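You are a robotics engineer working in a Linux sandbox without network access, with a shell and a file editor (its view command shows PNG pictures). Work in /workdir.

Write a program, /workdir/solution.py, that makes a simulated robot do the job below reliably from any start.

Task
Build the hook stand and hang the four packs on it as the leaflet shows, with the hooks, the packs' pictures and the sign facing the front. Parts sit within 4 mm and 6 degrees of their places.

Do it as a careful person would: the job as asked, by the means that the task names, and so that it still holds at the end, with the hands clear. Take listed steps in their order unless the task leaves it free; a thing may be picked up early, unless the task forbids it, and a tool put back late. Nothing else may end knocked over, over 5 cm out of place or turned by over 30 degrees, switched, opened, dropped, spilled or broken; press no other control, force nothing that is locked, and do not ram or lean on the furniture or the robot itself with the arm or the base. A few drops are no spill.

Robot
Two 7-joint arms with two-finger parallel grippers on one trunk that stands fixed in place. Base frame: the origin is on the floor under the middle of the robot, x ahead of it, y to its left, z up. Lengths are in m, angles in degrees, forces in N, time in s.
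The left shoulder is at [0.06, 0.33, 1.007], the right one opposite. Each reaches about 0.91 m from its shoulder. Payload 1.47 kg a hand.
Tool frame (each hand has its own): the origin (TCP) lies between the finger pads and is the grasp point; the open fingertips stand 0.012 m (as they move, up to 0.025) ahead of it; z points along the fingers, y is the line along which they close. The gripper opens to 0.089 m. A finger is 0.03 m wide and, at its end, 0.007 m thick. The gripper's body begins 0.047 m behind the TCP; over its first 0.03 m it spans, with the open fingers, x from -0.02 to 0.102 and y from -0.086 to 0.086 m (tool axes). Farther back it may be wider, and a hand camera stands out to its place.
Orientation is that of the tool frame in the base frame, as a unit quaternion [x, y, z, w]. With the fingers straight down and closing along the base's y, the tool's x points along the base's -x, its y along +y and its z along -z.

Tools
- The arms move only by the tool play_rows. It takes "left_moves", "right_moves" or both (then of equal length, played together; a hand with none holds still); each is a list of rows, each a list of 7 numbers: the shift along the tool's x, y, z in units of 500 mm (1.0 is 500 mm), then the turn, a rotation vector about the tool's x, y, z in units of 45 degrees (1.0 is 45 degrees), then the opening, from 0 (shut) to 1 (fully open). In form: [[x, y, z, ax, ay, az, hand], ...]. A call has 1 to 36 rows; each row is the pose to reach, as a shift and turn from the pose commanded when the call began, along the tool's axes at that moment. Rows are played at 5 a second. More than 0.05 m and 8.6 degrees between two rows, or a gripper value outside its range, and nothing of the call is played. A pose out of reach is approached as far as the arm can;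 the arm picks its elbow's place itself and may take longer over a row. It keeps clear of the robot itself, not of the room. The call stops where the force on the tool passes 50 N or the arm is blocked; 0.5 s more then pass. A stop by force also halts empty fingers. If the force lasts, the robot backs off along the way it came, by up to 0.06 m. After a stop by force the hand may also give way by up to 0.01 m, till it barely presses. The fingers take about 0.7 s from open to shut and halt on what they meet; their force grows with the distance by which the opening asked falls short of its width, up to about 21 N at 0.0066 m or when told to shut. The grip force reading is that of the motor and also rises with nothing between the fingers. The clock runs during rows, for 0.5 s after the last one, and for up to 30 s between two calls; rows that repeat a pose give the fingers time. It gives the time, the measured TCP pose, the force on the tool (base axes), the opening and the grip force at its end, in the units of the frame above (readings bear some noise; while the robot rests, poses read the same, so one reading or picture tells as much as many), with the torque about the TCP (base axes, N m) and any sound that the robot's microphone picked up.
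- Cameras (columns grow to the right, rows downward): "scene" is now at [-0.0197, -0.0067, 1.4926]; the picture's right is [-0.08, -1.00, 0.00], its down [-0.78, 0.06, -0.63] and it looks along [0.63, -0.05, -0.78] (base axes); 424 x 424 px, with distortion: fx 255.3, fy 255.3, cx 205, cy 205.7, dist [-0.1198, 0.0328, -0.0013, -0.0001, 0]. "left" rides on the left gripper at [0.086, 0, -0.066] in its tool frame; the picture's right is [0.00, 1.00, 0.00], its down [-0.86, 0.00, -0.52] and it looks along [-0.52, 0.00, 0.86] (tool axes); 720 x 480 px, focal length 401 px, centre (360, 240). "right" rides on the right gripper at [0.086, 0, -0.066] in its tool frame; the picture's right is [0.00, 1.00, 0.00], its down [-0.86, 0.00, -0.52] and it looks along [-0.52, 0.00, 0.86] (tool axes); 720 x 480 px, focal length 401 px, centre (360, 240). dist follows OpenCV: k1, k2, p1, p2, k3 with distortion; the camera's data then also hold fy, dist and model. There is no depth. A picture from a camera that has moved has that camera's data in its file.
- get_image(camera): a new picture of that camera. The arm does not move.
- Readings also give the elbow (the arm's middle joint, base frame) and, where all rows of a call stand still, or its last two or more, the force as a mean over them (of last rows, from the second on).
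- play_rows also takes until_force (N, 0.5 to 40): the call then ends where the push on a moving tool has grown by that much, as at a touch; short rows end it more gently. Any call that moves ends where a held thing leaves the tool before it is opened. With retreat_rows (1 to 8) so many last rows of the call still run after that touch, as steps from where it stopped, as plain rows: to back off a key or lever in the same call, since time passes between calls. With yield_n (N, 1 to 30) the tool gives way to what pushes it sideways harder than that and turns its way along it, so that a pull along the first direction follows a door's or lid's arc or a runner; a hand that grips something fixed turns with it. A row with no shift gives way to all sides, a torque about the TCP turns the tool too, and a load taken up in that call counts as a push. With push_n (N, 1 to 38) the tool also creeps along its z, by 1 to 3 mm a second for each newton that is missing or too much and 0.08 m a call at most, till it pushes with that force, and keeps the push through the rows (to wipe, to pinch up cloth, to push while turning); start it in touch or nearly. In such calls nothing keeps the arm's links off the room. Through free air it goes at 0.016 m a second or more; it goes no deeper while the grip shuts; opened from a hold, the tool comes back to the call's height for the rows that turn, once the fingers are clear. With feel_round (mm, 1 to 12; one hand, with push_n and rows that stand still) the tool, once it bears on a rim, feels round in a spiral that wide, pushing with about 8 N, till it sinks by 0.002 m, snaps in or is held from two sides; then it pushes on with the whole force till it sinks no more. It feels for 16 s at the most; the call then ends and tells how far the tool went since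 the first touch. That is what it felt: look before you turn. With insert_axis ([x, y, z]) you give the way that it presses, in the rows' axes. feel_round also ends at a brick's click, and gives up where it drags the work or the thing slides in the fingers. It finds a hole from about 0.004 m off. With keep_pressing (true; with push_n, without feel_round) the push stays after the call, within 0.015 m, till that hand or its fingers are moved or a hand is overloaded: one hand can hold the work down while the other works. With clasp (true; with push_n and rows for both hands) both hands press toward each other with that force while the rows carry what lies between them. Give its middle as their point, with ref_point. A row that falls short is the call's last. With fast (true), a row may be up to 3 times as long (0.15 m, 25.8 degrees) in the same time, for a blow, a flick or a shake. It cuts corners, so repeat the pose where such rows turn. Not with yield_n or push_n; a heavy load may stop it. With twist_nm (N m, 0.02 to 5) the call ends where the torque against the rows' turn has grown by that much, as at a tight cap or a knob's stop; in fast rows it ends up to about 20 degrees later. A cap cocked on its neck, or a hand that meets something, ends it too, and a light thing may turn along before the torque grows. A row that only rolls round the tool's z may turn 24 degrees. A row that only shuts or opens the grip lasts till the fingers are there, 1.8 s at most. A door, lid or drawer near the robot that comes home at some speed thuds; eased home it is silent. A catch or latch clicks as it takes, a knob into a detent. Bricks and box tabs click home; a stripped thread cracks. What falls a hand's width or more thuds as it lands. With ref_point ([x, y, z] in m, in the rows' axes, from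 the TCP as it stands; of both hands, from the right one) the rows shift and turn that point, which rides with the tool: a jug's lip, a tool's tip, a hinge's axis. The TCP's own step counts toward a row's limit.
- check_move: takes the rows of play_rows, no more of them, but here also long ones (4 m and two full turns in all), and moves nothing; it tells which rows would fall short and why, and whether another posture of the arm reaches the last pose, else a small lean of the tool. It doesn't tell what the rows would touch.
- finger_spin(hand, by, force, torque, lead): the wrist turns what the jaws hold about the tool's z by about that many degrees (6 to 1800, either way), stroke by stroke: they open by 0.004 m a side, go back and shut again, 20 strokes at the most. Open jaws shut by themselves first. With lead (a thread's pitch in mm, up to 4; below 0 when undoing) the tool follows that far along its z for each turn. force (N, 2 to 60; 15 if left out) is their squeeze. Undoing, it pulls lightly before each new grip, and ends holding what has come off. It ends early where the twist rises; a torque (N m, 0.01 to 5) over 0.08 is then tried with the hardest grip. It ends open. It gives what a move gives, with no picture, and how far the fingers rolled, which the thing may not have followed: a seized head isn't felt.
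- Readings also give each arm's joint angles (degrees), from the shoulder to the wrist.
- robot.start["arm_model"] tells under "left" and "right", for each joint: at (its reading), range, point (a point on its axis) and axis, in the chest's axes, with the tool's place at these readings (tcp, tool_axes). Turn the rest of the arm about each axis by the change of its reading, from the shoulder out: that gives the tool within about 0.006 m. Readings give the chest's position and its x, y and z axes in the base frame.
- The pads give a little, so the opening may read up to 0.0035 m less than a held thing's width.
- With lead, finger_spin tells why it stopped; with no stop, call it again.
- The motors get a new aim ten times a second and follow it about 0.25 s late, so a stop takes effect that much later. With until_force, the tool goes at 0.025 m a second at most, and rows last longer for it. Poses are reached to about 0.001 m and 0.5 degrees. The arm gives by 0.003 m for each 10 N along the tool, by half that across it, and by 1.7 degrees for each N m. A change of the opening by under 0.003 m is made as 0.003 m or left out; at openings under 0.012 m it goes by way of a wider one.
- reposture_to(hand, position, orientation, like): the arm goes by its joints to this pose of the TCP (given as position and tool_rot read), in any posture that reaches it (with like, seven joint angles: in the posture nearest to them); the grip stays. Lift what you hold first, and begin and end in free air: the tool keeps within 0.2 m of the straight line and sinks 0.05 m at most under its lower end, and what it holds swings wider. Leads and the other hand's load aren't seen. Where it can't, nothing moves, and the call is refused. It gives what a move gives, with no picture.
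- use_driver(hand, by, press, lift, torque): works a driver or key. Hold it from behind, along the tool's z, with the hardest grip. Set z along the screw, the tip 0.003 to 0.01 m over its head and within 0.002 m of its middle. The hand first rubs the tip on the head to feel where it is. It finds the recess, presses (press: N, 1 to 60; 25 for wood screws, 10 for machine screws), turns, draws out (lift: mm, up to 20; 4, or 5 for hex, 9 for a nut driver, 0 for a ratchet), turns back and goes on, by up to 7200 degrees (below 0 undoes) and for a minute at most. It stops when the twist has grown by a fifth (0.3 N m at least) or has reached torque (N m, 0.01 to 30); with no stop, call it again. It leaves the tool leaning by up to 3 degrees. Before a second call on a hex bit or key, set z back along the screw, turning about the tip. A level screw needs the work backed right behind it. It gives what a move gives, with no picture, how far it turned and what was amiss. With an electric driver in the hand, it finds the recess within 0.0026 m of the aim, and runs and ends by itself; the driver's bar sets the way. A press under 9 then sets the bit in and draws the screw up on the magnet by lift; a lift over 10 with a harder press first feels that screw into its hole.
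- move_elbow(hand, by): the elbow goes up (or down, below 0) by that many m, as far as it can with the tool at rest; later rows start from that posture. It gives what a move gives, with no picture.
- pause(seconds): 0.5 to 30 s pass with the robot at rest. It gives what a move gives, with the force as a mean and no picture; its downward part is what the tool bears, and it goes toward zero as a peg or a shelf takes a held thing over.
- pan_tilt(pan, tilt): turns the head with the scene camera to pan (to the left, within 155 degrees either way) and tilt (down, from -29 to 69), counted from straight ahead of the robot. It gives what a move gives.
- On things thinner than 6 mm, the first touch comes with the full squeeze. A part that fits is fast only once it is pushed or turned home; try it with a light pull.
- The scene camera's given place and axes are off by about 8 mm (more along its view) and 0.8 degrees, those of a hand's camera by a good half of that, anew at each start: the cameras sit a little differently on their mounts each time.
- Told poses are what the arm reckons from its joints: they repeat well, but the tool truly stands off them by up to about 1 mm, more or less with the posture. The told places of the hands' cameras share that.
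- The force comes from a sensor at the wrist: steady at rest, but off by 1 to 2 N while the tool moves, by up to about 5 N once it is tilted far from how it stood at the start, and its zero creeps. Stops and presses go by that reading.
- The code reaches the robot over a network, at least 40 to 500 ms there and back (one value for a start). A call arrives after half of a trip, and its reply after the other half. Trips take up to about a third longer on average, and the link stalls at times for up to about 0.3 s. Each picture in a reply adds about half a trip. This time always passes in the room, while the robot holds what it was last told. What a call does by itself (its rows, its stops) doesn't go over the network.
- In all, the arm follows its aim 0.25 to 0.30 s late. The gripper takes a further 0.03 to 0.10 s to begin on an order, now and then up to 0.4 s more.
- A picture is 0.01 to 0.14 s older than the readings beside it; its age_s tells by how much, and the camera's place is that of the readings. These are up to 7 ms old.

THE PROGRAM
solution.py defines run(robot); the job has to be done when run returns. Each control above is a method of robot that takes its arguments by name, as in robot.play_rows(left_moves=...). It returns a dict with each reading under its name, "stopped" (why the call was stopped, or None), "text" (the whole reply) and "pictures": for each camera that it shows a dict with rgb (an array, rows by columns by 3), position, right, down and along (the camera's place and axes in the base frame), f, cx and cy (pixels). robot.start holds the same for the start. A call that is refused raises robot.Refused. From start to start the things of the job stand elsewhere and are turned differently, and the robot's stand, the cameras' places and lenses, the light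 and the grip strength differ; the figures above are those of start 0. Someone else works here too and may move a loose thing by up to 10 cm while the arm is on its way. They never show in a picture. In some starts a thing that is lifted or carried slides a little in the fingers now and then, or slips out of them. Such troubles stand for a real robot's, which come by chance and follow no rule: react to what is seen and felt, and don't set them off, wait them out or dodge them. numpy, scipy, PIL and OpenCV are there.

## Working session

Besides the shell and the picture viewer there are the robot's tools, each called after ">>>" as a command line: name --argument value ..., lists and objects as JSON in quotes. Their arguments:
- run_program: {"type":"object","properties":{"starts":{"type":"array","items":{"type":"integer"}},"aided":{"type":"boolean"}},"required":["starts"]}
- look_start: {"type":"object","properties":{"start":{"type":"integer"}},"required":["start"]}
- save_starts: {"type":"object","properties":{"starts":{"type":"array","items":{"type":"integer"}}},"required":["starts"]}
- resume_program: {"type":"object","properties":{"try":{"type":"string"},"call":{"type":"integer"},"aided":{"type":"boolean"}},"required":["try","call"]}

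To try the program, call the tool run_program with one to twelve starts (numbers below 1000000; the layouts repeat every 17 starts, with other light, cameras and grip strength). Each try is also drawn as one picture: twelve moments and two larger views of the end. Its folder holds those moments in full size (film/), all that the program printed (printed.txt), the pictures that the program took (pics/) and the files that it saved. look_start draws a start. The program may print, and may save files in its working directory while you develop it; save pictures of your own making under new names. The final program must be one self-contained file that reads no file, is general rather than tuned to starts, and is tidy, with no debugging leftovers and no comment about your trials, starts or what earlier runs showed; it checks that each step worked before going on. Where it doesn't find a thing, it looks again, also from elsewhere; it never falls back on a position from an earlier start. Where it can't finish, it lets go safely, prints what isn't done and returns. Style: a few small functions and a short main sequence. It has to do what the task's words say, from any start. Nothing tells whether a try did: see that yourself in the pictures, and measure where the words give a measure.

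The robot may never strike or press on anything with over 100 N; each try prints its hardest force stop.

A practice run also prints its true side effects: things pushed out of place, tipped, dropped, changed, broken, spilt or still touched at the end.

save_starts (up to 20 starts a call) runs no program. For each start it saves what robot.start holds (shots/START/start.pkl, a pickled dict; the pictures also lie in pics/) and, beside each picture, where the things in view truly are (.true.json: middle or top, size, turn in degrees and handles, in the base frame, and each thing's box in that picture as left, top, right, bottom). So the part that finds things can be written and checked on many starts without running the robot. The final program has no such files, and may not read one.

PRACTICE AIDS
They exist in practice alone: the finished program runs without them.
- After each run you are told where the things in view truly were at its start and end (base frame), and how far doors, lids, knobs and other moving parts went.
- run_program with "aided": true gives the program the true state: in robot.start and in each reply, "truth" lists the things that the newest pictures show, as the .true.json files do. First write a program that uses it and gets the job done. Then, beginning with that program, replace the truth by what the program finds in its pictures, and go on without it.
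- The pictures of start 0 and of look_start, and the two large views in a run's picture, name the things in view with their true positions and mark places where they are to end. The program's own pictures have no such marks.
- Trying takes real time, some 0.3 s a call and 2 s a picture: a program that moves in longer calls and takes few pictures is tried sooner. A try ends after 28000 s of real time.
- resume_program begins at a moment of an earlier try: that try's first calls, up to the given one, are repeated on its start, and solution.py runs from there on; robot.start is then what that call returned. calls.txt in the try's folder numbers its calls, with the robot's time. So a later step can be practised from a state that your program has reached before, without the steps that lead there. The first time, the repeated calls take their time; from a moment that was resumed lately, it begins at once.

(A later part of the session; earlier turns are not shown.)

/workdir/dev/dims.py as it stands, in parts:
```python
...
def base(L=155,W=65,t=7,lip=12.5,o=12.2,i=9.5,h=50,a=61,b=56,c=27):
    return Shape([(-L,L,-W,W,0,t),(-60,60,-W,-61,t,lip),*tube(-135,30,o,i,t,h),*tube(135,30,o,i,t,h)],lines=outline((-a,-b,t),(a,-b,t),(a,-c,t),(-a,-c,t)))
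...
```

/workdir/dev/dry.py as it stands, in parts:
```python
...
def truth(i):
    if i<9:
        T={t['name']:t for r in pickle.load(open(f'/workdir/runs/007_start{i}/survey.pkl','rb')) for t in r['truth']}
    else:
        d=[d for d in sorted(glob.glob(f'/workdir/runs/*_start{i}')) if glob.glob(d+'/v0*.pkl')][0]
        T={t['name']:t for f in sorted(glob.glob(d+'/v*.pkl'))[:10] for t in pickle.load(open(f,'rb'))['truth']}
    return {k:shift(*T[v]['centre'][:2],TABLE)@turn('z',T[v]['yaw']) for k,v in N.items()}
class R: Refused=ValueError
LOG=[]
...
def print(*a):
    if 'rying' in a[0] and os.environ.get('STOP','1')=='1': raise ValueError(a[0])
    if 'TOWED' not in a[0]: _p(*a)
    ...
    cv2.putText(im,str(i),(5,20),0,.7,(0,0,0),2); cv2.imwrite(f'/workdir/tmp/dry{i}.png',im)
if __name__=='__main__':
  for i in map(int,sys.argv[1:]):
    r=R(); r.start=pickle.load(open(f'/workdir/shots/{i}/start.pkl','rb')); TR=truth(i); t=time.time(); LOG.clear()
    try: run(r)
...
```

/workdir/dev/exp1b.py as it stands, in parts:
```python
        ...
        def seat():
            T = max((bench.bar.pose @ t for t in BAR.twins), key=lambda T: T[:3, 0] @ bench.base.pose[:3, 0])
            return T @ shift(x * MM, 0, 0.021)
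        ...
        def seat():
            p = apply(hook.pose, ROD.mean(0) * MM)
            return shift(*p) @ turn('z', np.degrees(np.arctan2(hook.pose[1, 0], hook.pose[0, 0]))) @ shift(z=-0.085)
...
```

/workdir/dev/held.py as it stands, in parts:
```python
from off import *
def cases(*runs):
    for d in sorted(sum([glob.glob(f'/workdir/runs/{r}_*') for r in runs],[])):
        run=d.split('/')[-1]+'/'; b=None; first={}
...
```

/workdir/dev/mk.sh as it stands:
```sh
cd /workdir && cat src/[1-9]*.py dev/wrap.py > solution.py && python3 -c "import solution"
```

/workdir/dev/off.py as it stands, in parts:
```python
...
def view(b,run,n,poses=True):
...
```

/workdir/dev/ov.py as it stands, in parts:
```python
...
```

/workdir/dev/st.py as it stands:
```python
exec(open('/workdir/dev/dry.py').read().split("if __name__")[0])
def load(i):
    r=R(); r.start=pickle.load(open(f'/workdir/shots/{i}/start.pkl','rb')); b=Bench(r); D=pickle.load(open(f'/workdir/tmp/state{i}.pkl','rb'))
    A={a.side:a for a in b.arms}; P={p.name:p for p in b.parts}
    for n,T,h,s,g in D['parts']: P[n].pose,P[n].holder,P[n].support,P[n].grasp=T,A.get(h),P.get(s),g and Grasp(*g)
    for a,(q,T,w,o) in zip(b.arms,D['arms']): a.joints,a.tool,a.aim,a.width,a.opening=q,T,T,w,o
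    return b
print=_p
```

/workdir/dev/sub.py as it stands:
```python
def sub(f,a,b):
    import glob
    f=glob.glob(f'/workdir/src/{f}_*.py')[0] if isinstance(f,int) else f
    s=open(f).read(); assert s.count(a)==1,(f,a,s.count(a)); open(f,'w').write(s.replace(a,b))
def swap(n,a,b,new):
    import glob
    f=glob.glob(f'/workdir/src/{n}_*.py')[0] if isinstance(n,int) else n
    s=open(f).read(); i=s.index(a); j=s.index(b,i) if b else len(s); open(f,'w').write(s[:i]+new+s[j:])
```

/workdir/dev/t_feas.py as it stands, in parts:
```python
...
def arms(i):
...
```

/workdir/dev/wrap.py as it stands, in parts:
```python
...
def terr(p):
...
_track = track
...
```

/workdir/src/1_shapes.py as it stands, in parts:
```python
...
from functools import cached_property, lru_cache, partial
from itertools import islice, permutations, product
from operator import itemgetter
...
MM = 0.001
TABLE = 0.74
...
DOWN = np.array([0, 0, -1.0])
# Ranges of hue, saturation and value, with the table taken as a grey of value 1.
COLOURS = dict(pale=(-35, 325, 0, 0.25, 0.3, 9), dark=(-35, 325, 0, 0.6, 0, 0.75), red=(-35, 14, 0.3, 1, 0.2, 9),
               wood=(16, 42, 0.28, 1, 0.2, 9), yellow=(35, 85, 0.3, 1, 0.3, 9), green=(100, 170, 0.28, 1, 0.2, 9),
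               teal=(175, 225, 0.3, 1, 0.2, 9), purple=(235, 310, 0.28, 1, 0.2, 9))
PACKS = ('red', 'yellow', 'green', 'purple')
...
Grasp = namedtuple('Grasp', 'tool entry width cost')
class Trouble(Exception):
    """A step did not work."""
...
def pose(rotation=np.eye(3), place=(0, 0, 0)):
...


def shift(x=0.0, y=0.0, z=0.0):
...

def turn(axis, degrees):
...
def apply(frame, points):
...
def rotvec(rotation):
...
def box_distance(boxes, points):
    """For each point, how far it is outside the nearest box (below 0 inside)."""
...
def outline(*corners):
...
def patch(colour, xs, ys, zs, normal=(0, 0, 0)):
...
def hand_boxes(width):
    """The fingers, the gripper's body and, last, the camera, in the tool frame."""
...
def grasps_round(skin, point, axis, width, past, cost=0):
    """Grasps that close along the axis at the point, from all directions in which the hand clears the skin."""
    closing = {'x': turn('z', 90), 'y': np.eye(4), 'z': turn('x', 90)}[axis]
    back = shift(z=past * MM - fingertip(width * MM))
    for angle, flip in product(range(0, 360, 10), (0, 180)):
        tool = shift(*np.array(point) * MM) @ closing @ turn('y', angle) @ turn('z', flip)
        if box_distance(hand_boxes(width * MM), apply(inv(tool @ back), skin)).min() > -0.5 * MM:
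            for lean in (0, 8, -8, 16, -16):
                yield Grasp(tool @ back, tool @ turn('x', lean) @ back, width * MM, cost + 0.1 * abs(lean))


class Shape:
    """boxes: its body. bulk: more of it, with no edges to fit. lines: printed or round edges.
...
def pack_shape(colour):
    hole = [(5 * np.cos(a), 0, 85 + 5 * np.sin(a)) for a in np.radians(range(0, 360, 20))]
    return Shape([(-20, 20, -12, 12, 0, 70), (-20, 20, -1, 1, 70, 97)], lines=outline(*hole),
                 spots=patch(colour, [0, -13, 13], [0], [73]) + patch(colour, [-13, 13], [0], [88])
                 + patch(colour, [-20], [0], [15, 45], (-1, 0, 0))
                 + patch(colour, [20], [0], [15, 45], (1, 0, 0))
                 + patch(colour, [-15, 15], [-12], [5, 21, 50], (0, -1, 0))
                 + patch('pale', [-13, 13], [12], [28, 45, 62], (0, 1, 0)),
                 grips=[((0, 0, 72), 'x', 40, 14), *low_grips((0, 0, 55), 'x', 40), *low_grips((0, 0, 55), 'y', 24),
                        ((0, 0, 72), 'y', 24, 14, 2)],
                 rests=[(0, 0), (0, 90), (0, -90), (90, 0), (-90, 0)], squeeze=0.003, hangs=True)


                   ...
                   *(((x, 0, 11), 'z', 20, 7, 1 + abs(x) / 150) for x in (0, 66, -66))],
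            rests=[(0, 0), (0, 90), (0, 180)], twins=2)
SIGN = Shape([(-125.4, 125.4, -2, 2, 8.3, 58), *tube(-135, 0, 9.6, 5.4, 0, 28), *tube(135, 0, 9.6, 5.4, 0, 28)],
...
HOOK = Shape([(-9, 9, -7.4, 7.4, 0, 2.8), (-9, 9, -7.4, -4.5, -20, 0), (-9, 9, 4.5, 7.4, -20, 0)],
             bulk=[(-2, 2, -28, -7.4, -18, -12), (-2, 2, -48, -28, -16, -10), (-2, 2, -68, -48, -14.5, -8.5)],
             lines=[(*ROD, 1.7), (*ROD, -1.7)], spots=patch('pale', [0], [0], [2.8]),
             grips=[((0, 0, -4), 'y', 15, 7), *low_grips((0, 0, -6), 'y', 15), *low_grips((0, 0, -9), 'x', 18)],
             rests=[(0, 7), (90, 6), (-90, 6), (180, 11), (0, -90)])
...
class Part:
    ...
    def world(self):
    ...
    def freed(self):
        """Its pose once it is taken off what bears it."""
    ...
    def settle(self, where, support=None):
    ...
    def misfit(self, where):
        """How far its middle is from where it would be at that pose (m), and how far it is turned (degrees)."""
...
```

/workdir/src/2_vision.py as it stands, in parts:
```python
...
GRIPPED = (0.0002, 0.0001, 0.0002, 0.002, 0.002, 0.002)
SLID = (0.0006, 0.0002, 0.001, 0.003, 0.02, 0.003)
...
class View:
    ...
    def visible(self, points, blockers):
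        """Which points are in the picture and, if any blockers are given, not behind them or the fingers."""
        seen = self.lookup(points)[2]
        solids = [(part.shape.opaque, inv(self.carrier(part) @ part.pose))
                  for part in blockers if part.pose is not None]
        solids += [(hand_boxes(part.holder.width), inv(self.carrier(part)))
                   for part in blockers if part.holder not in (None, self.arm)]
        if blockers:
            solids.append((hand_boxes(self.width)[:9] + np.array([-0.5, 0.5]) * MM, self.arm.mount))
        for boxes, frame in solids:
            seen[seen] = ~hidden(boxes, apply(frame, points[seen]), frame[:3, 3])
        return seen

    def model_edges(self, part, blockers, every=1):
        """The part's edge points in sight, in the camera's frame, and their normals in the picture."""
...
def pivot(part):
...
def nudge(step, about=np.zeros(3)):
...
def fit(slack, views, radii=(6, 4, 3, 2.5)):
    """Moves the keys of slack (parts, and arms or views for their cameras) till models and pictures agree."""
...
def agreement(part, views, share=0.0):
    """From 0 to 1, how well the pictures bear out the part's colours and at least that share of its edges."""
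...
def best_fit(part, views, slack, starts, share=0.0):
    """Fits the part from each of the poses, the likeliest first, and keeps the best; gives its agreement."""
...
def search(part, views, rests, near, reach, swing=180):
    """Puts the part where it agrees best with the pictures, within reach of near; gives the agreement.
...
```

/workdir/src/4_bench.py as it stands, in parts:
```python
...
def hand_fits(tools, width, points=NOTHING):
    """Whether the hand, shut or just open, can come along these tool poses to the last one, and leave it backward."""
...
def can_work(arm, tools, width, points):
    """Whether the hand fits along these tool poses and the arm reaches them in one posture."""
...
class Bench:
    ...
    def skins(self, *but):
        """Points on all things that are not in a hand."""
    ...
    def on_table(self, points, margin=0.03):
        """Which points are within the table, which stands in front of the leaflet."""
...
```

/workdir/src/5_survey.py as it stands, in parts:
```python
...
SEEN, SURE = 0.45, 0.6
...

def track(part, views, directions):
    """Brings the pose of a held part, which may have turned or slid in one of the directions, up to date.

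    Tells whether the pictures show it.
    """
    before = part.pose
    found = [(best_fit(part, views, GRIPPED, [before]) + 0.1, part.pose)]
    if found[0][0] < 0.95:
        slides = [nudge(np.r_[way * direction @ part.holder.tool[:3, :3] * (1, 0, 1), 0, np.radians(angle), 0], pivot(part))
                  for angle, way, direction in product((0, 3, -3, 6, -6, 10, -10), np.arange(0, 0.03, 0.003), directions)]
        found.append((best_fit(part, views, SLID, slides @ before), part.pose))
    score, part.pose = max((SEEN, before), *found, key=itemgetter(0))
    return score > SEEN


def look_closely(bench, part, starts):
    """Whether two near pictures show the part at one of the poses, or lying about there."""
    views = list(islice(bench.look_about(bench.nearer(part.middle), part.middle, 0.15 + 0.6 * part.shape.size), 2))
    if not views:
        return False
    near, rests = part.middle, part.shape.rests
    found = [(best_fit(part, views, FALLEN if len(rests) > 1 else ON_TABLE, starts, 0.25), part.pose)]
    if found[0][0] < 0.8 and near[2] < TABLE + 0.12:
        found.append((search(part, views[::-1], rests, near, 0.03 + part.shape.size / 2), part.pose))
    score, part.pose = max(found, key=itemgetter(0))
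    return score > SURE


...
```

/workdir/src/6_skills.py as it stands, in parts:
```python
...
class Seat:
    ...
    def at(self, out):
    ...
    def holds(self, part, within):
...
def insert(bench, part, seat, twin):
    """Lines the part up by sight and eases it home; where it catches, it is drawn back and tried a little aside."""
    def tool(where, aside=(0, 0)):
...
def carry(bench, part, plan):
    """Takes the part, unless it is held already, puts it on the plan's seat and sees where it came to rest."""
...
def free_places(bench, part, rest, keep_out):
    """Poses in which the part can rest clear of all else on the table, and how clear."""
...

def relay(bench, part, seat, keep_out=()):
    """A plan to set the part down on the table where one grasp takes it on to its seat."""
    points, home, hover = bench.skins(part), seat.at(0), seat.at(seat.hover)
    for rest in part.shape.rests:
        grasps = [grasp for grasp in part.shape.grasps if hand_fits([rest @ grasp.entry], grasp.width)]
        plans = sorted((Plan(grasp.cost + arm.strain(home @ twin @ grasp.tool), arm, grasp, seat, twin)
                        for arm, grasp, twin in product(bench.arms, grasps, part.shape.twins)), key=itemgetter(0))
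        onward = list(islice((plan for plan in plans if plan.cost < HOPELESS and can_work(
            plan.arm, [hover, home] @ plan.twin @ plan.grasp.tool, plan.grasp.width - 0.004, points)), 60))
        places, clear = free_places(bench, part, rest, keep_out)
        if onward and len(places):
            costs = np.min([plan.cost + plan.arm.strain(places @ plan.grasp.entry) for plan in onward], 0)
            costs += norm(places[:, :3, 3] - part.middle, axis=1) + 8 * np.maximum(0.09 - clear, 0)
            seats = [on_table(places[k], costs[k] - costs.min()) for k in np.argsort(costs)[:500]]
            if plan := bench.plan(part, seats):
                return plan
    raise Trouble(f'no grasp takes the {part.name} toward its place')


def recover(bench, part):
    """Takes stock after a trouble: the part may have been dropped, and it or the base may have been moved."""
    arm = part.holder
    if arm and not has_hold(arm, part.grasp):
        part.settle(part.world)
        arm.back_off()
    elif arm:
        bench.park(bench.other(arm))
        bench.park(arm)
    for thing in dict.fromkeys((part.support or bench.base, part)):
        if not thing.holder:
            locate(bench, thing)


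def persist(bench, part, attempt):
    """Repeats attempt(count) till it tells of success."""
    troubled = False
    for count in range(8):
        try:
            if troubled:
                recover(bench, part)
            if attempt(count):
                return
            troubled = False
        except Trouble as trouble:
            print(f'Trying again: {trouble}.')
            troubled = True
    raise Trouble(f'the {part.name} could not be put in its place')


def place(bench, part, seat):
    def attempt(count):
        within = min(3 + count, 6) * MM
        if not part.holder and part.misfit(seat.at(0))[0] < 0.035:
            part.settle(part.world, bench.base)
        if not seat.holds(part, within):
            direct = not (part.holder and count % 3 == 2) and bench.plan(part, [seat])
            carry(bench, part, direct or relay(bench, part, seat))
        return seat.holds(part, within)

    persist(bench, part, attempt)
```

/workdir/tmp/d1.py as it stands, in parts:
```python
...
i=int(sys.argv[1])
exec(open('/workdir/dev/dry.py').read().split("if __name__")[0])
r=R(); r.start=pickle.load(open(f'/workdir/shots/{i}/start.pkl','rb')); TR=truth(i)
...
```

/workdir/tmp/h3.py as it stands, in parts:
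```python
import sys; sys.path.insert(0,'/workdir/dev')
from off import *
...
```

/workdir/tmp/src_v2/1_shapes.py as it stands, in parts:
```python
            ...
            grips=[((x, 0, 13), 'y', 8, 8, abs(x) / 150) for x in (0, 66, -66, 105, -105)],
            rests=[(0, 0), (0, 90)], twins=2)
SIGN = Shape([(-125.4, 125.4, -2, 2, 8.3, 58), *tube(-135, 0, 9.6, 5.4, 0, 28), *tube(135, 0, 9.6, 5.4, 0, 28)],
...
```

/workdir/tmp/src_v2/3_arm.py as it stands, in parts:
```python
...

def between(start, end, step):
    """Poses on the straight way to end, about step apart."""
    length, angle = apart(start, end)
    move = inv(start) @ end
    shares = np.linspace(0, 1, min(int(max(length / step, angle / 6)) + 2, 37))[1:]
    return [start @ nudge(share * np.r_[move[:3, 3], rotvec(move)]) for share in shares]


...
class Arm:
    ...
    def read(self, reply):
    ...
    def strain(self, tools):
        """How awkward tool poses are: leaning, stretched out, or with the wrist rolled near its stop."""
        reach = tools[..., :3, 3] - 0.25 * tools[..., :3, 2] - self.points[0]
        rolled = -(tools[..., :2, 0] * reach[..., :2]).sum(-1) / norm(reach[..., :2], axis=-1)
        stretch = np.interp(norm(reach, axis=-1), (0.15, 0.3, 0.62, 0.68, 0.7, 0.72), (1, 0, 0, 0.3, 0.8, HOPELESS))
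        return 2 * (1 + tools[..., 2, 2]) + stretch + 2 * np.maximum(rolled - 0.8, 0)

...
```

View /workdir/tmp/a.png

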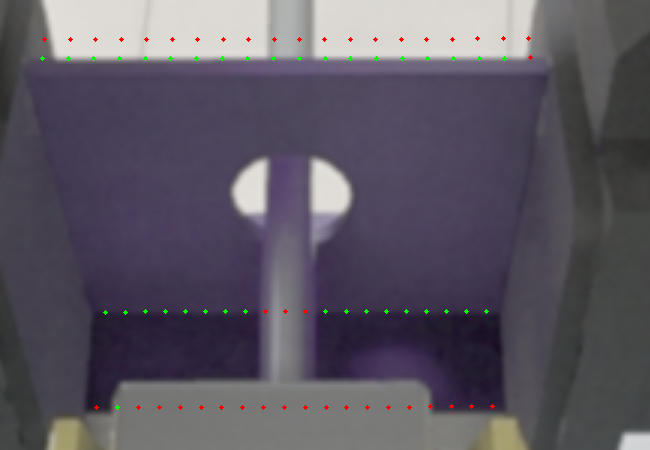

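```bash
cd /workdir && cat > tmp/e.py <<'EOF'
import sys; sys.path.insert(0,'/workdir/dev')
from sub import *
swap(1,'    hole = [(5','                 spots=patch(colour, [0, -13','''    hole = [line for y in (-0.7, 0.7) for line in outline(
        *((5 * np.cos(a), y, 85 + 5 * np.sin(a)) for a in np.radians(range(-20, 201, 10))))[:-1]]
    return Shape([(-20, 20, -12, 12, 0, 70), (-20, 20, -0.7, 0.7, 70, 97)], lines=hole,
''')
sub(2,'hand_boxes(self.width)[:9]','hand_boxes(self.width + 0.002)[:9]')
sub(1,'purple=(235, 310, 0.28, 1, 0.2, 9)','purple=(235, 310, 0.28, 1, 0.15, 9)')
EOF
python3 tmp/e.py && sh dev/mk.sh && cat > tmp/h4.py <<'EOF'
import sys; sys.path.insert(0,'/workdir/dev')
from held import *
out=[]
def E(p):
    m=re.search(r'\[(.*?)\] yaw (\S+) tilt (\S+)/(\S+)',terr(p)); return np.r_[np.array(m.group(1).split(),float),float(m.group(3))-float(m.group(4))] if m else np.zeros(4)
for run,b,v,p in cases(*sys.argv[1:]):
    if 'post' in p.name: continue
    p0=p.pose; e0=E(p); fit({p:SLID},[v],(8,5,3,2.5)); mv=(apply(p.pose@inv(p0),pivot(p))-pivot(p))*1000; rot=np.degrees(rotvec(p.pose@inv(p0))[1])
    p.pose=p0; ok=S._track(p,[v],[DOWN]); s=agreement(p,[v])
    out.append(('pack' if 'pack' in p.name else 'hook',run,v.n,e0,E(p),s,ok,np.r_[mv,rot]))
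for k in('hook','pack'):
    O=[o for o in out if o[0]==k]; print(k,len(O),'agree',np.percentile([o[5]*100 for o in O],[5,10,25,50]),'free move',np.median([o[7] for o in O],0),np.std([o[7] for o in O],0))
    for o in O:
        if norm(o[4][:3])>2.5 or not o[6] or (k=='pack' and abs(o[4][3])>2) or norm(o[3][:3])>3: print('  ',o[1],o[2],o[3],o[4],'%.2f'%o[5],o[6])
EOF
(OMP_NUM_THREADS=1 python3 tmp/h4.py 016 > tmp/o1 & OMP_NUM_THREADS=1 python3 tmp/h4.py 020 021 > tmp/o2; wait); cat tmp/o1 tmp/o2
```

```text
hook 106 agree [79.8 82.4 84.7 87.8] free move [-0.1 -0.  -0.2  0.2] [0.2 0.1 0.3 0.5]
   016_start12/ 318 [-0.9  0.2 -0.4  0. ] [-1.4  0.4 -2.7  0.1] 0.95 True
   016_start14/ 266 [ 0.4 -0.4 -0.  -0.7] [-1.9  0.5 -8.8  8.8] 0.89 True
   016_start21/ 280 [-0.1 -0.5  0.6  0.3] [-0.9  2.8 -3.9 11.3] 0.92 True
pack 85 agree [47.2 66.2 80.6 87.1] free move [-0.8  0.   0.4  0.4] [0.5 0.1 0.6 0.5]
   016_start12/ 405 [-0.5  0.4 -1.4 -1.6] [-1.3 -0.9 -2.  -0.2] 0.85 True
   016_start14/ 316 [ 0.6  0.7 -0.4 -0.5] [ 0.6  0.7 -0.4 -0.5] 0.27 False
   016_start16/ 295 [-0.5  0.4  0.2 -0.7] [-1.6 -0.4 -2.2 -0.6] 0.76 True
   016_start16/ 365 [-0.7  1.8 -2.5  0.3] [ 1.5  0.2 -1.9  0. ] 0.91 True
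   016_start16/ 369 [ 0.7  0.9 -2.8  0.8] [-0.1  0.1 -2.   3.1] 0.68 True
   016_start16/ 372 [ 1.   1.7 -3.6  0.6] [-0.9  0.2 -2.3  0.3] 0.82 True
   016_start16/ 376 [ 0.2  1.1 -2.9 -4.4] [ 0.   1.  -2.8 -4.4] 0.36 True
   016_start16/ 379 [ 0.5  0.6 -3.1 -3.1] [ 0.5  0.6 -3.1 -3.1] 0.37 False
   016_start16/ 383 [ 0.3  0.3 -2.9  2.4] [ -1.5  -1.2 -29.7  10.9] 0.46 True
   016_start19/ 303 [ 0.5 -0.8  5.5  0.7] [ 1.  -1.1 -0.7  0.2] 0.89 True
   016_start19/ 306 [ 1.2 -0.9  5.4  0.7] [ 1.6 -1.2 -0.8  0.4] 0.91 True
   016_start19/ 310 [ 0.5 -0.4  5.7  0.2] [ 1.3 -0.8 -1.5 -0.6] 0.89 True
   016_start19/ 368 [-0.4 -0.9  0.4  4.2] [-0.4 -0.9  0.4  4.2] 0.11 False
   016_start19/ 372 [-0.2 -0.4 -0.7  5.2] [  0.6  -0.8 -29.3   7.2] 0.58 True
   016_start21/ 387 [ 0.4  0.  -0.5  0.1] [ 2.1  0.  -2.   0.7] 0.95 True
hook 69 agree [73.9 77.5 79.9 85.9] free move [-0.  -0.1 -0.1  0. ] [0.2 0.1 0.5 0.6]
   021_start13/ 276 [-0.4  0.1  6.5 -0.8] [-0.1 -1.2  2.4  4.1] 0.96 True
   021_start13/ 282 [-0.2 -0.2  6.5  0.4] [-0.2 -1.4  2.9 -3.7] 0.88 True
   021_start13/ 288 [-1.  -0.5  5.9  0.9] [-1.1  1.3 -2.5  7.1] 0.87 True
   021_start19/ 228 [-0.1 -0.7  5.7 -0.9] [ 0.  -0.2  0.3  2.3] 0.95 True
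   021_start19/ 234 [-0.6  0.4  5.5 -1.1] [-0.5  0.5 -0.1 -1.7] 0.91 True
   021_start19/ 240 [ 0.4  0.4  5.8 -1.6] [ 0.  -0.3 -0.9  1.5] 0.91 True
pack 67 agree [72.7 75.1 80.9 85.1] free move [-0.8 -0.   0.6  0.3] [0.4 0.1 0.5 0.5]
   020_start10/ 312 [ 1.5 -0.1  0.2 -0.4] [ 3.9 -0.2 -0.4 -2.6] 0.93 True
   020_start3/ 443 [ 1.1 -0.1 -0.9  0.2] [  3.8  -0.1 -15.6   6.1] 0.78 True
   021_start13/ 524 [8.4 0.2 1.5 0.3] [8.4 0.2 1.5 0.3] 0.11 False
   021_start19/ 362 [ 0.5 -0.7  5.6  0.2] [-0.5 -0.4 -0.5  0.1] 0.87 True
   021_start19/ 368 [ 0.4 -1.2  5.3  0.4] [-0.1 -1.  -0.3  0.2] 0.72 True
   021_start19/ 374 [ 0.6 -0.6  5.7  0.4] [-0.  -0.3  0.   0.2] 0.83 True
```

```bash
cd /workdir && cat > tmp/e.py <<'EOF'
import sys; sys.path.insert(0,'/workdir/dev')
from sub import *
sub(1,'[(-20, 20, -12, 12, 0, 70), (-20, 20, -0.7, 0.7, 70, 97)]','[(-19.8, 19.8, -12, 12, 0, 70), (-19.8, 19.8, -0.7, 0.7, 70, 97)]')
swap(5,'def track(','def look_closely','''def slips(part, directions):
    """Poses of a held part after it has slid between the pads in one of the directions, or turned between them."""
    slides = [shift(*way * direction @ part.holder.tool[:3, :3] * (1, 0, 1))
              for way, direction in product(np.arange(0, 0.03, 0.002), directions)]
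    turns = [nudge(np.radians([0, 0, 0, 0, angle, 0]), about) for angle in (2, -2, 4, -4, 7, -7, 10, -10, 14, -14)
             for about in (pivot(part), apply(part.pose, part.shape.middle))]
    return (slides + turns) @ part.pose


def track(part, views, directions):
    """Brings the pose of a held part up to date, taking a slip only on good evidence; tells whether it is seen."""
    before = part.pose
    share = 0.8 * sum(len(view.model_edges(part, view.parts)[0]) for view in views) / len(part.shape.edges)
    best = best_fit(part, views, GRIPPED if views[0].arm is part.holder else SLID, [before]), part.pose
    while best[0] < 0.85 and (score := best_fit(part, views, SLID, slips(part, directions), share)) > best[0] + 0.1:
        best = score, part.pose
    part.pose = best[1] if best[0] > SEEN else before
    return best[0] > SEEN


''')
EOF
python3 tmp/e.py && sh dev/mk.sh && sed -i 's/\[DOWN\])/[DOWN]+[-b.base.pose[:3,1]]*(v.n==524))/' tmp/h4.py && (OMP_NUM_THREADS=1 python3 tmp/h4.py 016 > tmp/o1 & OMP_NUM_THREADS=1 python3 tmp/h4.py 020 021 > tmp/o2; wait); cat tmp/o1 tmp/o2
```

```text
hook 106 agree [81.  82.3 84.7 88.4] free move [-0.1 -0.  -0.2  0.2] [0.2 0.1 0.3 0.5]
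   016_start12/ 318 [-0.9  0.2 -0.4  0. ] [-1.7  0.5 -3.7  0.9] 0.94 True
pack 85 agree [67.4 73.2 85.3 89.9] free move [-0.3 -0.  -0.   0.1] [0.5 0.1 0.6 0.4]
   016_start14/ 316 [ 0.6  0.7 -0.4 -0.5] [ 0.6  0.7 -0.4 -0.5] 0.28 False
   016_start16/ 365 [-0.7  1.8 -2.5  0.3] [ 1.1  0.2 -1.1  0. ] 0.90 True
   016_start16/ 369 [ 0.7  0.9 -2.8  0.8] [-0.9 -0.3 -0.8  0.6] 0.94 True
   016_start16/ 372 [ 1.   1.7 -3.6  0.6] [-0.7  0.4 -1.7  0.3] 0.82 True
   016_start16/ 376 [ 0.2  1.1 -2.9 -4.4] [-1.4 -0.1 -0.7  0.6] 0.85 True
   016_start16/ 379 [ 0.5  0.6 -3.1 -3.1] [-1.  -0.4 -0.9  0.2] 0.94 True
   016_start19/ 303 [ 0.5 -0.8  5.5  0.7] [ 0.4 -1.   0.1  0. ] 0.86 True
   016_start19/ 306 [ 1.2 -0.9  5.4  0.7] [ 1.2 -1.1 -0.3  0.1] 0.90 True
   016_start19/ 310 [ 0.5 -0.4  5.7  0.2] [ 0.8 -0.7 -0.9 -0.3] 0.89 True
hook 69 agree [75.1 77.8 80.6 85.6] free move [-0.  -0.1 -0.1  0. ] [0.2 0.1 0.5 0.6]
   021_start13/ 276 [-0.4  0.1  6.5 -0.8] [-0.4  0.3 -0.  -0.4] 0.82 True
   021_start13/ 282 [-0.2 -0.2  6.5  0.4] [-0.2  0.1  0.5  0.9] 0.83 True
   021_start13/ 288 [-1.  -0.5  5.9  0.9] [-1.1  0.5 -1.2  2. ] 0.84 True
   021_start19/ 228 [-0.1 -0.7  5.7 -0.9] [0.1 0.3 0.8 0.8] 0.92 True
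   021_start19/ 234 [-0.6  0.4  5.5 -1.1] [-0.5  0.6 -0.1 -1.5] 0.88 True
   021_start19/ 240 [ 0.4  0.4  5.8 -1.6] [ 0.4  0.9  0.5 -2.2] 0.91 True
pack 67 agree [65.4 76.7 82.  88.5] free move [-0.3 -0.   0.2  0.1] [0.4 0.1 0.5 0.5]
   021_start13/ 524 [8.4 0.2 1.5 0.3] [-0.1 -0.5  0.3 -0.2] 0.63 True
   021_start19/ 362 [ 0.5 -0.7  5.6  0.2] [-0.2 -0.5 -0.6  0.5] 0.88 True
   021_start19/ 368 [ 0.4 -1.2  5.3  0.4] [ 0.3 -1.1  0.1  0.1] 0.75 True
   021_start19/ 374 [ 0.6 -0.6  5.7  0.4] [ 0.5 -0.4  0.5  0.2] 0.84 True
```

```bash
cd /workdir && ls runs/016_start14 | grep 'ov3[012]' | tr '\n' ' '; grep 'v31[0-9]\|v30[5-9]' runs/016_start14/printed.txt | grep pack | sed 's/  */ /g' | cut -c1-140; python3 dev/ov.py 016_start14 316
```

```text
ov300.jpg ov306.jpg ov309.jpg ov312.jpg ov316.jpg  v306 fit green pack* moved [ 0.1 -0.8 -0.2][ 0.1 -0. -0. ] agree 1.00 err [ 0.1 -0.1 0.1] yaw 0.0 tilt 0.2/0 
 v309 fit green pack* moved [ 0. -0.2 -0.5][0.2 0. 0. ] agree 0.79 err [ 0.3 -0.4 -0.8] yaw -0.4 tilt 0.2/0 
 v312 fit green pack* moved [ 0. -0. -0.2][0.1 0. 0. ] agree 0.67 err [-0.6 -0.5 -1.1] yaw -0.4 tilt 0.3/0 
 v316 fit green pack* moved [ 0. -0. 0.][ 0. -0. -0.] agree 0.25 err [ 0.1 -0.5 -1.3] yaw -0.4 tilt 0.2/1 UNSEEN
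```

View /workdir/tmp/a.png

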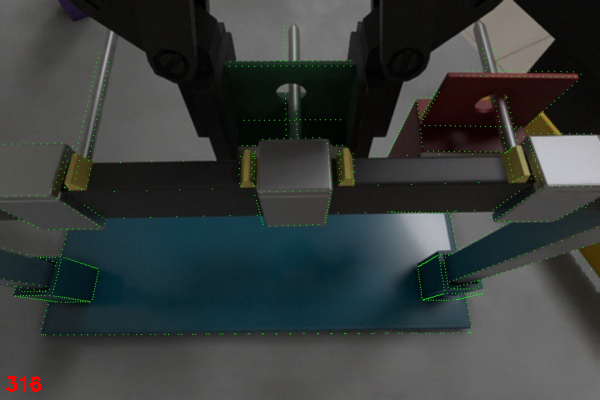

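```bash
cd /workdir && sed -i 's/red=(-35, 14, 0.3, 1, 0.2, 9)/red=(-35, 14, 0.3, 1, 0.15, 9)/; s/green=(100, 170, 0.28, 1, 0.2, 9)/green=(100, 170, 0.28, 1, 0.15, 9)/' src/1_shapes.py && sed -i "s/^refit=track=locate=.*/refit=track=locate=lambda *a,**k:True; fit=lambda *a:0; search=lambda *a,**k:1; six=terr=lambda *a:''/" dev/dry.py && cat > dev/dryfall.py <<'EOF'
exec(open('/workdir/dev/dry.py').read().split("if __name__")[0])
i=int(sys.argv[1]); KINDS=sys.argv[2].split(','); N=int(sys.argv[3]); rng=np.random.default_rng(i); _place=place; DONE=set()
def save(b): return [(p.pose,p.holder,p.support) for p in b.parts],[(a.joints,a.tool,a.aim,a.width,a.opening) for a in b.arms]
def load(b,S):
    for p,s in zip(b.parts,S[0]): p.pose,p.holder,p.support=s
    for a,s in zip(b.arms,S[1]): a.joints,a.tool,a.aim,a.width,a.opening=s
def place(b,p,seat):
    kind=[k for k in('post','bar','hook','pack','sign') if k in p.name][0]
    if kind in KINDS and kind not in DONE and (kind in('bar','sign') or rng.random()<.5 or sum(kind in q.name for q in b.todo)==1):
        DONE.add(kind); S=save(b); a0,a1=p.middle,apply(seat.at(0),p.shape.middle)
        for r,rest in list(enumerate(p.shape.rests))*N:
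            for _ in range(999):
                xy=(a0+(a1-a0)*rng.random()+rng.normal(0,.05,3))[:2]; yaw=rng.integers(360); T=turn('z',yaw)@rest; T=shift(*(xy-apply(T,p.shape.middle)[:2]))@T
                for q in(b.base,b.board):
                    if box_distance(q.shape.boxes[:1],apply(inv(q.pose),np.array([[*xy,TABLE+.001]])))[0]<0: T=shift(z=q.shape.boxes[0,2,1]+.0002)@T
                sk=apply(T,p.shape.skin)
                if b.on_table(sk,0).all() and all(box_distance(q.shape.boxes,apply(inv(q.world),sk)).min()>0 for q in b.parts if q is not p): break
            p.settle(T); LOG.clear(); t=time.time()
            try: _place(b,p,seat); res='ok'
            except Exception as e: res='FAIL '+str(e)[14:50]; pickle.dump(dict(parts=[(p.name,p.pose,p.holder and p.holder.side,p.support and p.support.name,p.grasp and tuple(p.grasp)) for p in b.parts],arms=[(a.joints,a.tool,a.width,a.opening) for a in b.arms]),open(f'/workdir/tmp/state{i}{kind}{r}.pkl','wb'))
            _p(i,kind,'rest',r,np.int32(xy*1000),yaw,''.join(LOG).replace('.','').replace('sss','').replace(p.name.split()[0][:4]+':',''),res,'%.0fs'%(time.time()-t),flush=True); load(b,S)
        if DONE==set(KINDS): sys.exit()
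    _place(b,p,seat)
r=R(); r.start=pickle.load(open(f'/workdir/shots/{i}/start.pkl','rb')); TR=truth(i); run(r)
EOF
cat > dev/dryfall.sh <<'EOF'
cd /workdir; K=$1; N=$2; shift 2; echo "$@" | tr ' ' '\n' | OMP_NUM_THREADS=1 xargs -P2 -I{} sh -c "python3 dev/dryfall.py {} $K $N > tmp/df{} 2>&1"
for i in "$@"; do cat tmp/df$i; done | sort -s -k2,4
EOF
time sh dev/dryfall.sh post,bar,hook,pack 1 1 4
```

```text
                                                                               ~~~~~^^^
                                                                               ~~~~~^^^
  File "/workdir/dev/dryfall.py", line 24, in <module>
  File "/workdir/dev/dryfall.py", line 24, in <module>
  File "<string>", line 11, in truth
  File "<string>", line 11, in truth
AttributeError: 'int' object has no attribute 'items'
AttributeError: 'int' object has no attribute 'items'
Traceback (most recent call last):
Traceback (most recent call last):
real	0m2.892s
user	0m3.573s
sys	0m0.936s
```

```bash
cd /workdir && sed -i 's/; N=int(sys.argv\[3\])/; REP=int(sys.argv[3])/; s/rests))\*N:/rests))*REP:/' dev/dryfall.py && time sh dev/dryfall.sh post,bar,hook,pack 1 1 4
```

```text
1 bar rest 0 [589 205] 31  l0@66 ok 3s
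4 bar rest 0 [ 424 -380] 130  r0@-0 ok 3s
1 bar rest 1 [631 187] 218  l0@0 ok 3s
4 bar rest 1 [580 -95] 145  l0@0 ok 3s
1 bar rest 2 [623 214] 103  FAIL no grasp takes the cross bar toward  4s
4 bar rest 2 [ 504 -338] 105  FAIL no grasp takes the cross bar toward  4s
1 hook rest 0 [499 496] 212  l21 ok 2s
4 hook rest 0 [546 -64] 198  r21 ok 8s
1 hook rest 1 [653  87] 57  FAIL no grasp takes the hook 4 toward its 7s
4 hook rest 1 [441  84] 338  r21 r40 ok 12s
1 hook rest 2 [617 184] 161  FAIL no grasp takes the hook 4 toward its 7s
4 hook rest 2 [522   8] 141  r42 ok 38s
1 hook rest 3 [578 374] 62  FAIL no grasp takes the hook 4 toward its 7s
4 hook rest 3 [524 211] 3  FAIL no grasp takes the hook 3 toward its 7s
1 hook rest 4 [690  63] 137  FAIL no grasp takes the hook 4 toward its 7s
4 hook rest 4 [540 -19] 200  r34 r7 ok 15s
1 pack rest 0 [ 568 -153] 337  r20 ok 5s
4 pack rest 0 [ 674 -198] 101  r10 ok 3s
1 pack rest 1 [525 -54] 291  l10 l10 ok 8s
4 pack rest 1 [ 629 -348] 141  FAIL no grasp takes the red pack toward i 9s
1 pack rest 2 [ 509 -124] 29  r10 ok 3s
4 pack rest 2 [ 643 -358] 224  r10 r0 ok 9s
1 pack rest 3 [524 -85] 98  l10 l10 ok 11s
4 pack rest 3 [ 544 -142] 126  FAIL no grasp takes the red pack toward i 12s
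1 pack rest 4 [583 -61] 321  r40 l10 ok 22s
4 pack rest 4 [ 655 -353] 168  r21 r0 ok 12s
1 post rest 0 [607 437] 98  l30 ok 2s
4 post rest 0 [ 581 -268] 225  r0 ok 2s
1 post rest 1 [698 139] 346  l10 ok 2s
4 post rest 1 [ 603 -199] 133  r10 ok 2s
real	3m11.392s
user	5m14.407s
sys	0m1.877s
```

```bash
cd /workdir && cat > tmp/e.py <<'EOF'
import sys; sys.path.insert(0,'/workdir/dev')
from sub import *
sub(1,'rests=[(0, 0), (0, 90), (0, 180)], twins=2','rests=[(0, 0), (0, 90)], twins=2')
swap(6,'def relay(','def recover(','''def onward_costs(bench, part, seat, grasps):
    """By rest, arm and grasp: the cost of getting the part to its seat, setting it down on the way where need be."""
    points, way = bench.skins(part), np.array([seat.at(seat.hover), seat.at(0)])
    held = np.array([[min((arm.strain(way[1] @ twin @ grasp.tool) for twin in part.shape.twins
                           if can_work(arm, way @ twin @ grasp.tool, grasp.width - 0.004, points)), default=np.inf)
                      for grasp in grasps] for arm in bench.arms])
    usable = np.array([[grasp.cost + lean(rest @ grasp.tool) if hand_fits([rest @ grasp.tool], grasp.width) else np.inf
                        for grasp in grasps] for rest in part.shape.rests])
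    for _ in part.shape.rests:
        lying = (usable + held.min(0)).min(1, keepdims=True)
        held = np.minimum(held, 1 + (usable + lying).min(0))
    return usable[:, None] + held


def relay(bench, part, seat, keep_out=()):
    """A plan to set the part down on the table, so turned that it is easiest to take on to its seat."""
    grasps = [grasp for grasp in part.shape.grasps if np.allclose(grasp.tool, grasp.entry)]
    best = np.inf, None
    for rest, onward in sorted(zip(part.shape.rests, onward_costs(bench, part, seat, grasps)), key=lambda pair: pair[1].min()):
        places, clear = free_places(bench, part, rest, keep_out)
        if onward.min() < best[0] and len(places):
            handiest = np.argwhere(onward < onward.min() + 1.5)
            costs = np.min([onward[a, g] + bench.arms[a].strain(places @ grasps[g].tool) for a, g in handiest], 0)
            costs += norm(places[:, :3, 3] - part.middle, axis=1) + 8 * np.maximum(0.09 - clear, 0)
            plan = bench.plan(part, [on_table(places[k], costs[k] - costs.min()) for k in np.argsort(costs)[:500]])
            if plan and plan.cost + costs.min() < best[0]:
                best = plan.cost + costs.min(), plan
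    if not best[1]:
        raise Trouble(f'no grasp takes the {part.name} toward its place')
    return best[1]


''')
sub(3,'''        return 2 * (1 + tools[..., 2, 2]) + stretch''','''        return lean(tools) + stretch''')
sub(3,'''def between(''','''def lean(tools):
    """0 for fingers that point straight down, 2 for level ones."""
    return 2 * (1 + tools[..., 2, 2])


def between(''')
sub(1,'''            for lean in (0, 8, -8, 16, -16):
                yield Grasp(tool @ back, tool @ turn('x', lean) @ back, width * MM, cost + 0.1 * abs(lean))''','''            for skew in (0, 8, -8, 16, -16):
                yield Grasp(tool @ back, tool @ turn('x', skew) @ back, width * MM, cost + 0.1 * abs(skew))''')
sub(6,'for count in range(8):','for count in range(12):')
swap(6,'def place(',None,'''def place(bench, part, seat):
    """Gets the part to its seat; the more often it is seen there, the more of a misfit is put down to the cameras."""
    limits = chain((3, 3.5, 4, 5), repeat(6))

    def attempt(count):
        if not part.holder and part.misfit(seat.at(0))[0] < 0.035:
            part.settle(part.world, bench.base)
            if seat.holds(part, next(limits) * MM):
                return True
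        direct = not (part.holder and count % 3 == 2) and bench.plan(part, [seat])
        carry(bench, part, direct or relay(bench, part, seat))
        return False

    persist(bench, part, attempt)
''')
sub(1,'from itertools import islice, permutations, product','from itertools import chain, islice, permutations, product, repeat')
EOF
python3 tmp/e.py && sh dev/mk.sh && time sh dev/dryfall.sh hook,pack 1 1 4
```

```text
NOWAY [  22.   47.   -0.   98.   96.   61. -143.] [-43. -29.  -0. 122.   0.  87. -43.] [578. -73. 788.] [ 300.  550. 1100.] [[5, -25, -33], [50, 50, 50]]
NOWAY [13. 50. -0. 70. 33. 90. 34.] [ 34.  12.   0. 134. -38.  66. -30.] [570. -74. 831.] [ 404. -246.  813.] [[3, 50, 50, 43], [12, 37, 50, 40]]
1 hook rest 0 [679 156] 92  l60 l12 ok 17s
4 hook rest 0 [528 -48] 243  r44 FAIL the right arm has no clear way. 81s
1 hook rest 1 [632 424] 33  l6 l30 l12 ok 19s
4 hook rest 1 [534  84] 313  r40 ok 100s
1 hook rest 2 [542 210] 124  r50 l12 ok 21s
4 hook rest 2 [472  31] 206  FAIL no grasp takes the hook 1 toward its 9s
1 hook rest 3 [603 352] 288  FAIL no grasp takes the hook 3 toward its 7s
4 hook rest 3 [441 102] 334  FAIL no grasp takes the hook 1 toward its 21s
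1 hook rest 4 [564 144] 301  FAIL no grasp takes the hook 3 toward its 7s
4 hook rest 4 [529  36] 308  l40 r7 ok 35s
1 pack rest 0 [640 -45] 232  l0 ok 4s
4 pack rest 0 [ 525 -253] 180  r10 ok 4s
1 pack rest 1 [ 689 -114] 207  r10 l10 ok 14s
4 pack rest 1 [ 551 -104] 179  FAIL no grasp takes the yellow pack towar 13s
1 pack rest 2 [ 671 -148] 212  r0 ok 6s
4 pack rest 2 [ 532 -149] 243  FAIL no grasp takes the yellow pack towar 12s
1 pack rest 3 [610 122] 319  FAIL no grasp takes the yellow pack towar 14s
4 pack rest 3 [ 512 -261] 46  r10 r50 r10 ok 30s
1 pack rest 4 [676 104] 76  l70 r40 FAIL the left arm has no clear way. 60s
4 pack rest 4 [ 645 -240] 318  FAIL no grasp takes the yellow pack towar 12s
real	6m29.671s
user	10m5.995s
sys	0m2.922s
```

```bash
cd /workdir && sed -i "s#^def load(i):#def load(i,tag=''):#; s#tmp/state{i}.pkl#tmp/state{i}{tag}.pkl#" dev/st.py && cat > dev/why.py <<'EOF'
exec(open('/workdir/dev/st.py').read())
import re
for arg in sys.argv[1:]:
    i,kind,r=re.match(r'(\d+)(\D+)(\d)',arg).groups(); b=load(int(i),kind+r)
    p=min([p for p in b.parts if kind in p.name and not p.support],key=lambda p:norm(p.world[2,:3]-p.shape.rests[int(r)][2,:3])); pts=b.skins(p); T=p.world
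    G0=[g for g in p.shape.grasps if hand_fits([T@g.entry],g.width)]; G1=[g for g in G0 if hand_fits([T@g.entry],g.width,pts)]; G2=[g for g in G1 if hand_fits([p.freed@g.entry,T@g.entry],g.width,pts)]
    G3=[(a,g) for g in G2 for a in b.arms if can_work(a,[p.freed@g.entry,T@g.entry],g.width,pts)]
    print(arg,p.name,'in base',apply(inv(b.base.pose),p.middle)*1000,'in board',apply(inv(b.board.pose),p.middle)[:2]*1000,len(G0),len(G1),len(G2),len(G3),sorted({(a.side[0],round(g.width*1000),int(round(np.degrees(np.arccos(-(T@g.tool)[2,2])),-1))) for a,g in G3})[:12])
for s,n in((HOOK,'hook'),(b.packs[0].shape,'pack')):
    U=np.array([[hand_fits([r@g.tool],g.width) for g in s.grasps if np.allclose(g.tool,g.entry)] for r in s.rests]).astype(int); print(n,U.shape); print(U@U.T)
EOF
python3 dev/why.py 4hook2 1hook3 4hook3 1hook4 4pack1 4pack2 1pack3 4pack4
```

```text
4hook2 hook 1 in base [106.  45.  14.] in board [239. -41.] 143 0 0 0 []
1hook3 hook 3 in base [-179.  109.    7.] in board [113. -32.] 251 8 8 0 []
4hook3 hook 1 in base [183.  57.   7.] in board [168. -71.] 251 71 71 123 [('l', 18, 0), ('l', 18, 10), ('l', 18, 20), ('l', 18, 30), ('l', 18, 40), ('r', 18, 0), ('r', 18, 10), ('r', 18, 20)]
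1hook4 hook 3 in base [-34. -44.  45.] in board [ 291. -146.] 282 0 0 0 []
4pack1 yellow pack in base [-44.   3.  20.] in board [374.  38.] 394 0 0 0 []
4pack2 yellow pack in base [-83.  33.  20.] in board [419.  19.] 394 0 0 0 []
1pack3 yellow pack in base [ 11. -20.  27.] in board [ 329. -111.] 577 0 0 0 []
4pack4 yellow pack in base [-200.  -54.   20.] in board [511. 132.] 416 0 0 0 []
hook (5, 392)
[[140   3   3   0   2]
 [  3  22   0   0   0]
 [  3   0  22   0   0]
 [  0   0   0  65   1]
 [  2   0   0   1  38]]
pack (5, 688)
[[294  18  18  34  34]
 [ 18  62   0   0   0]
 [ 18   0  62   0   0]
 [ 34   0   0 100   0]
 [ 34   0   0   0 100]]
```

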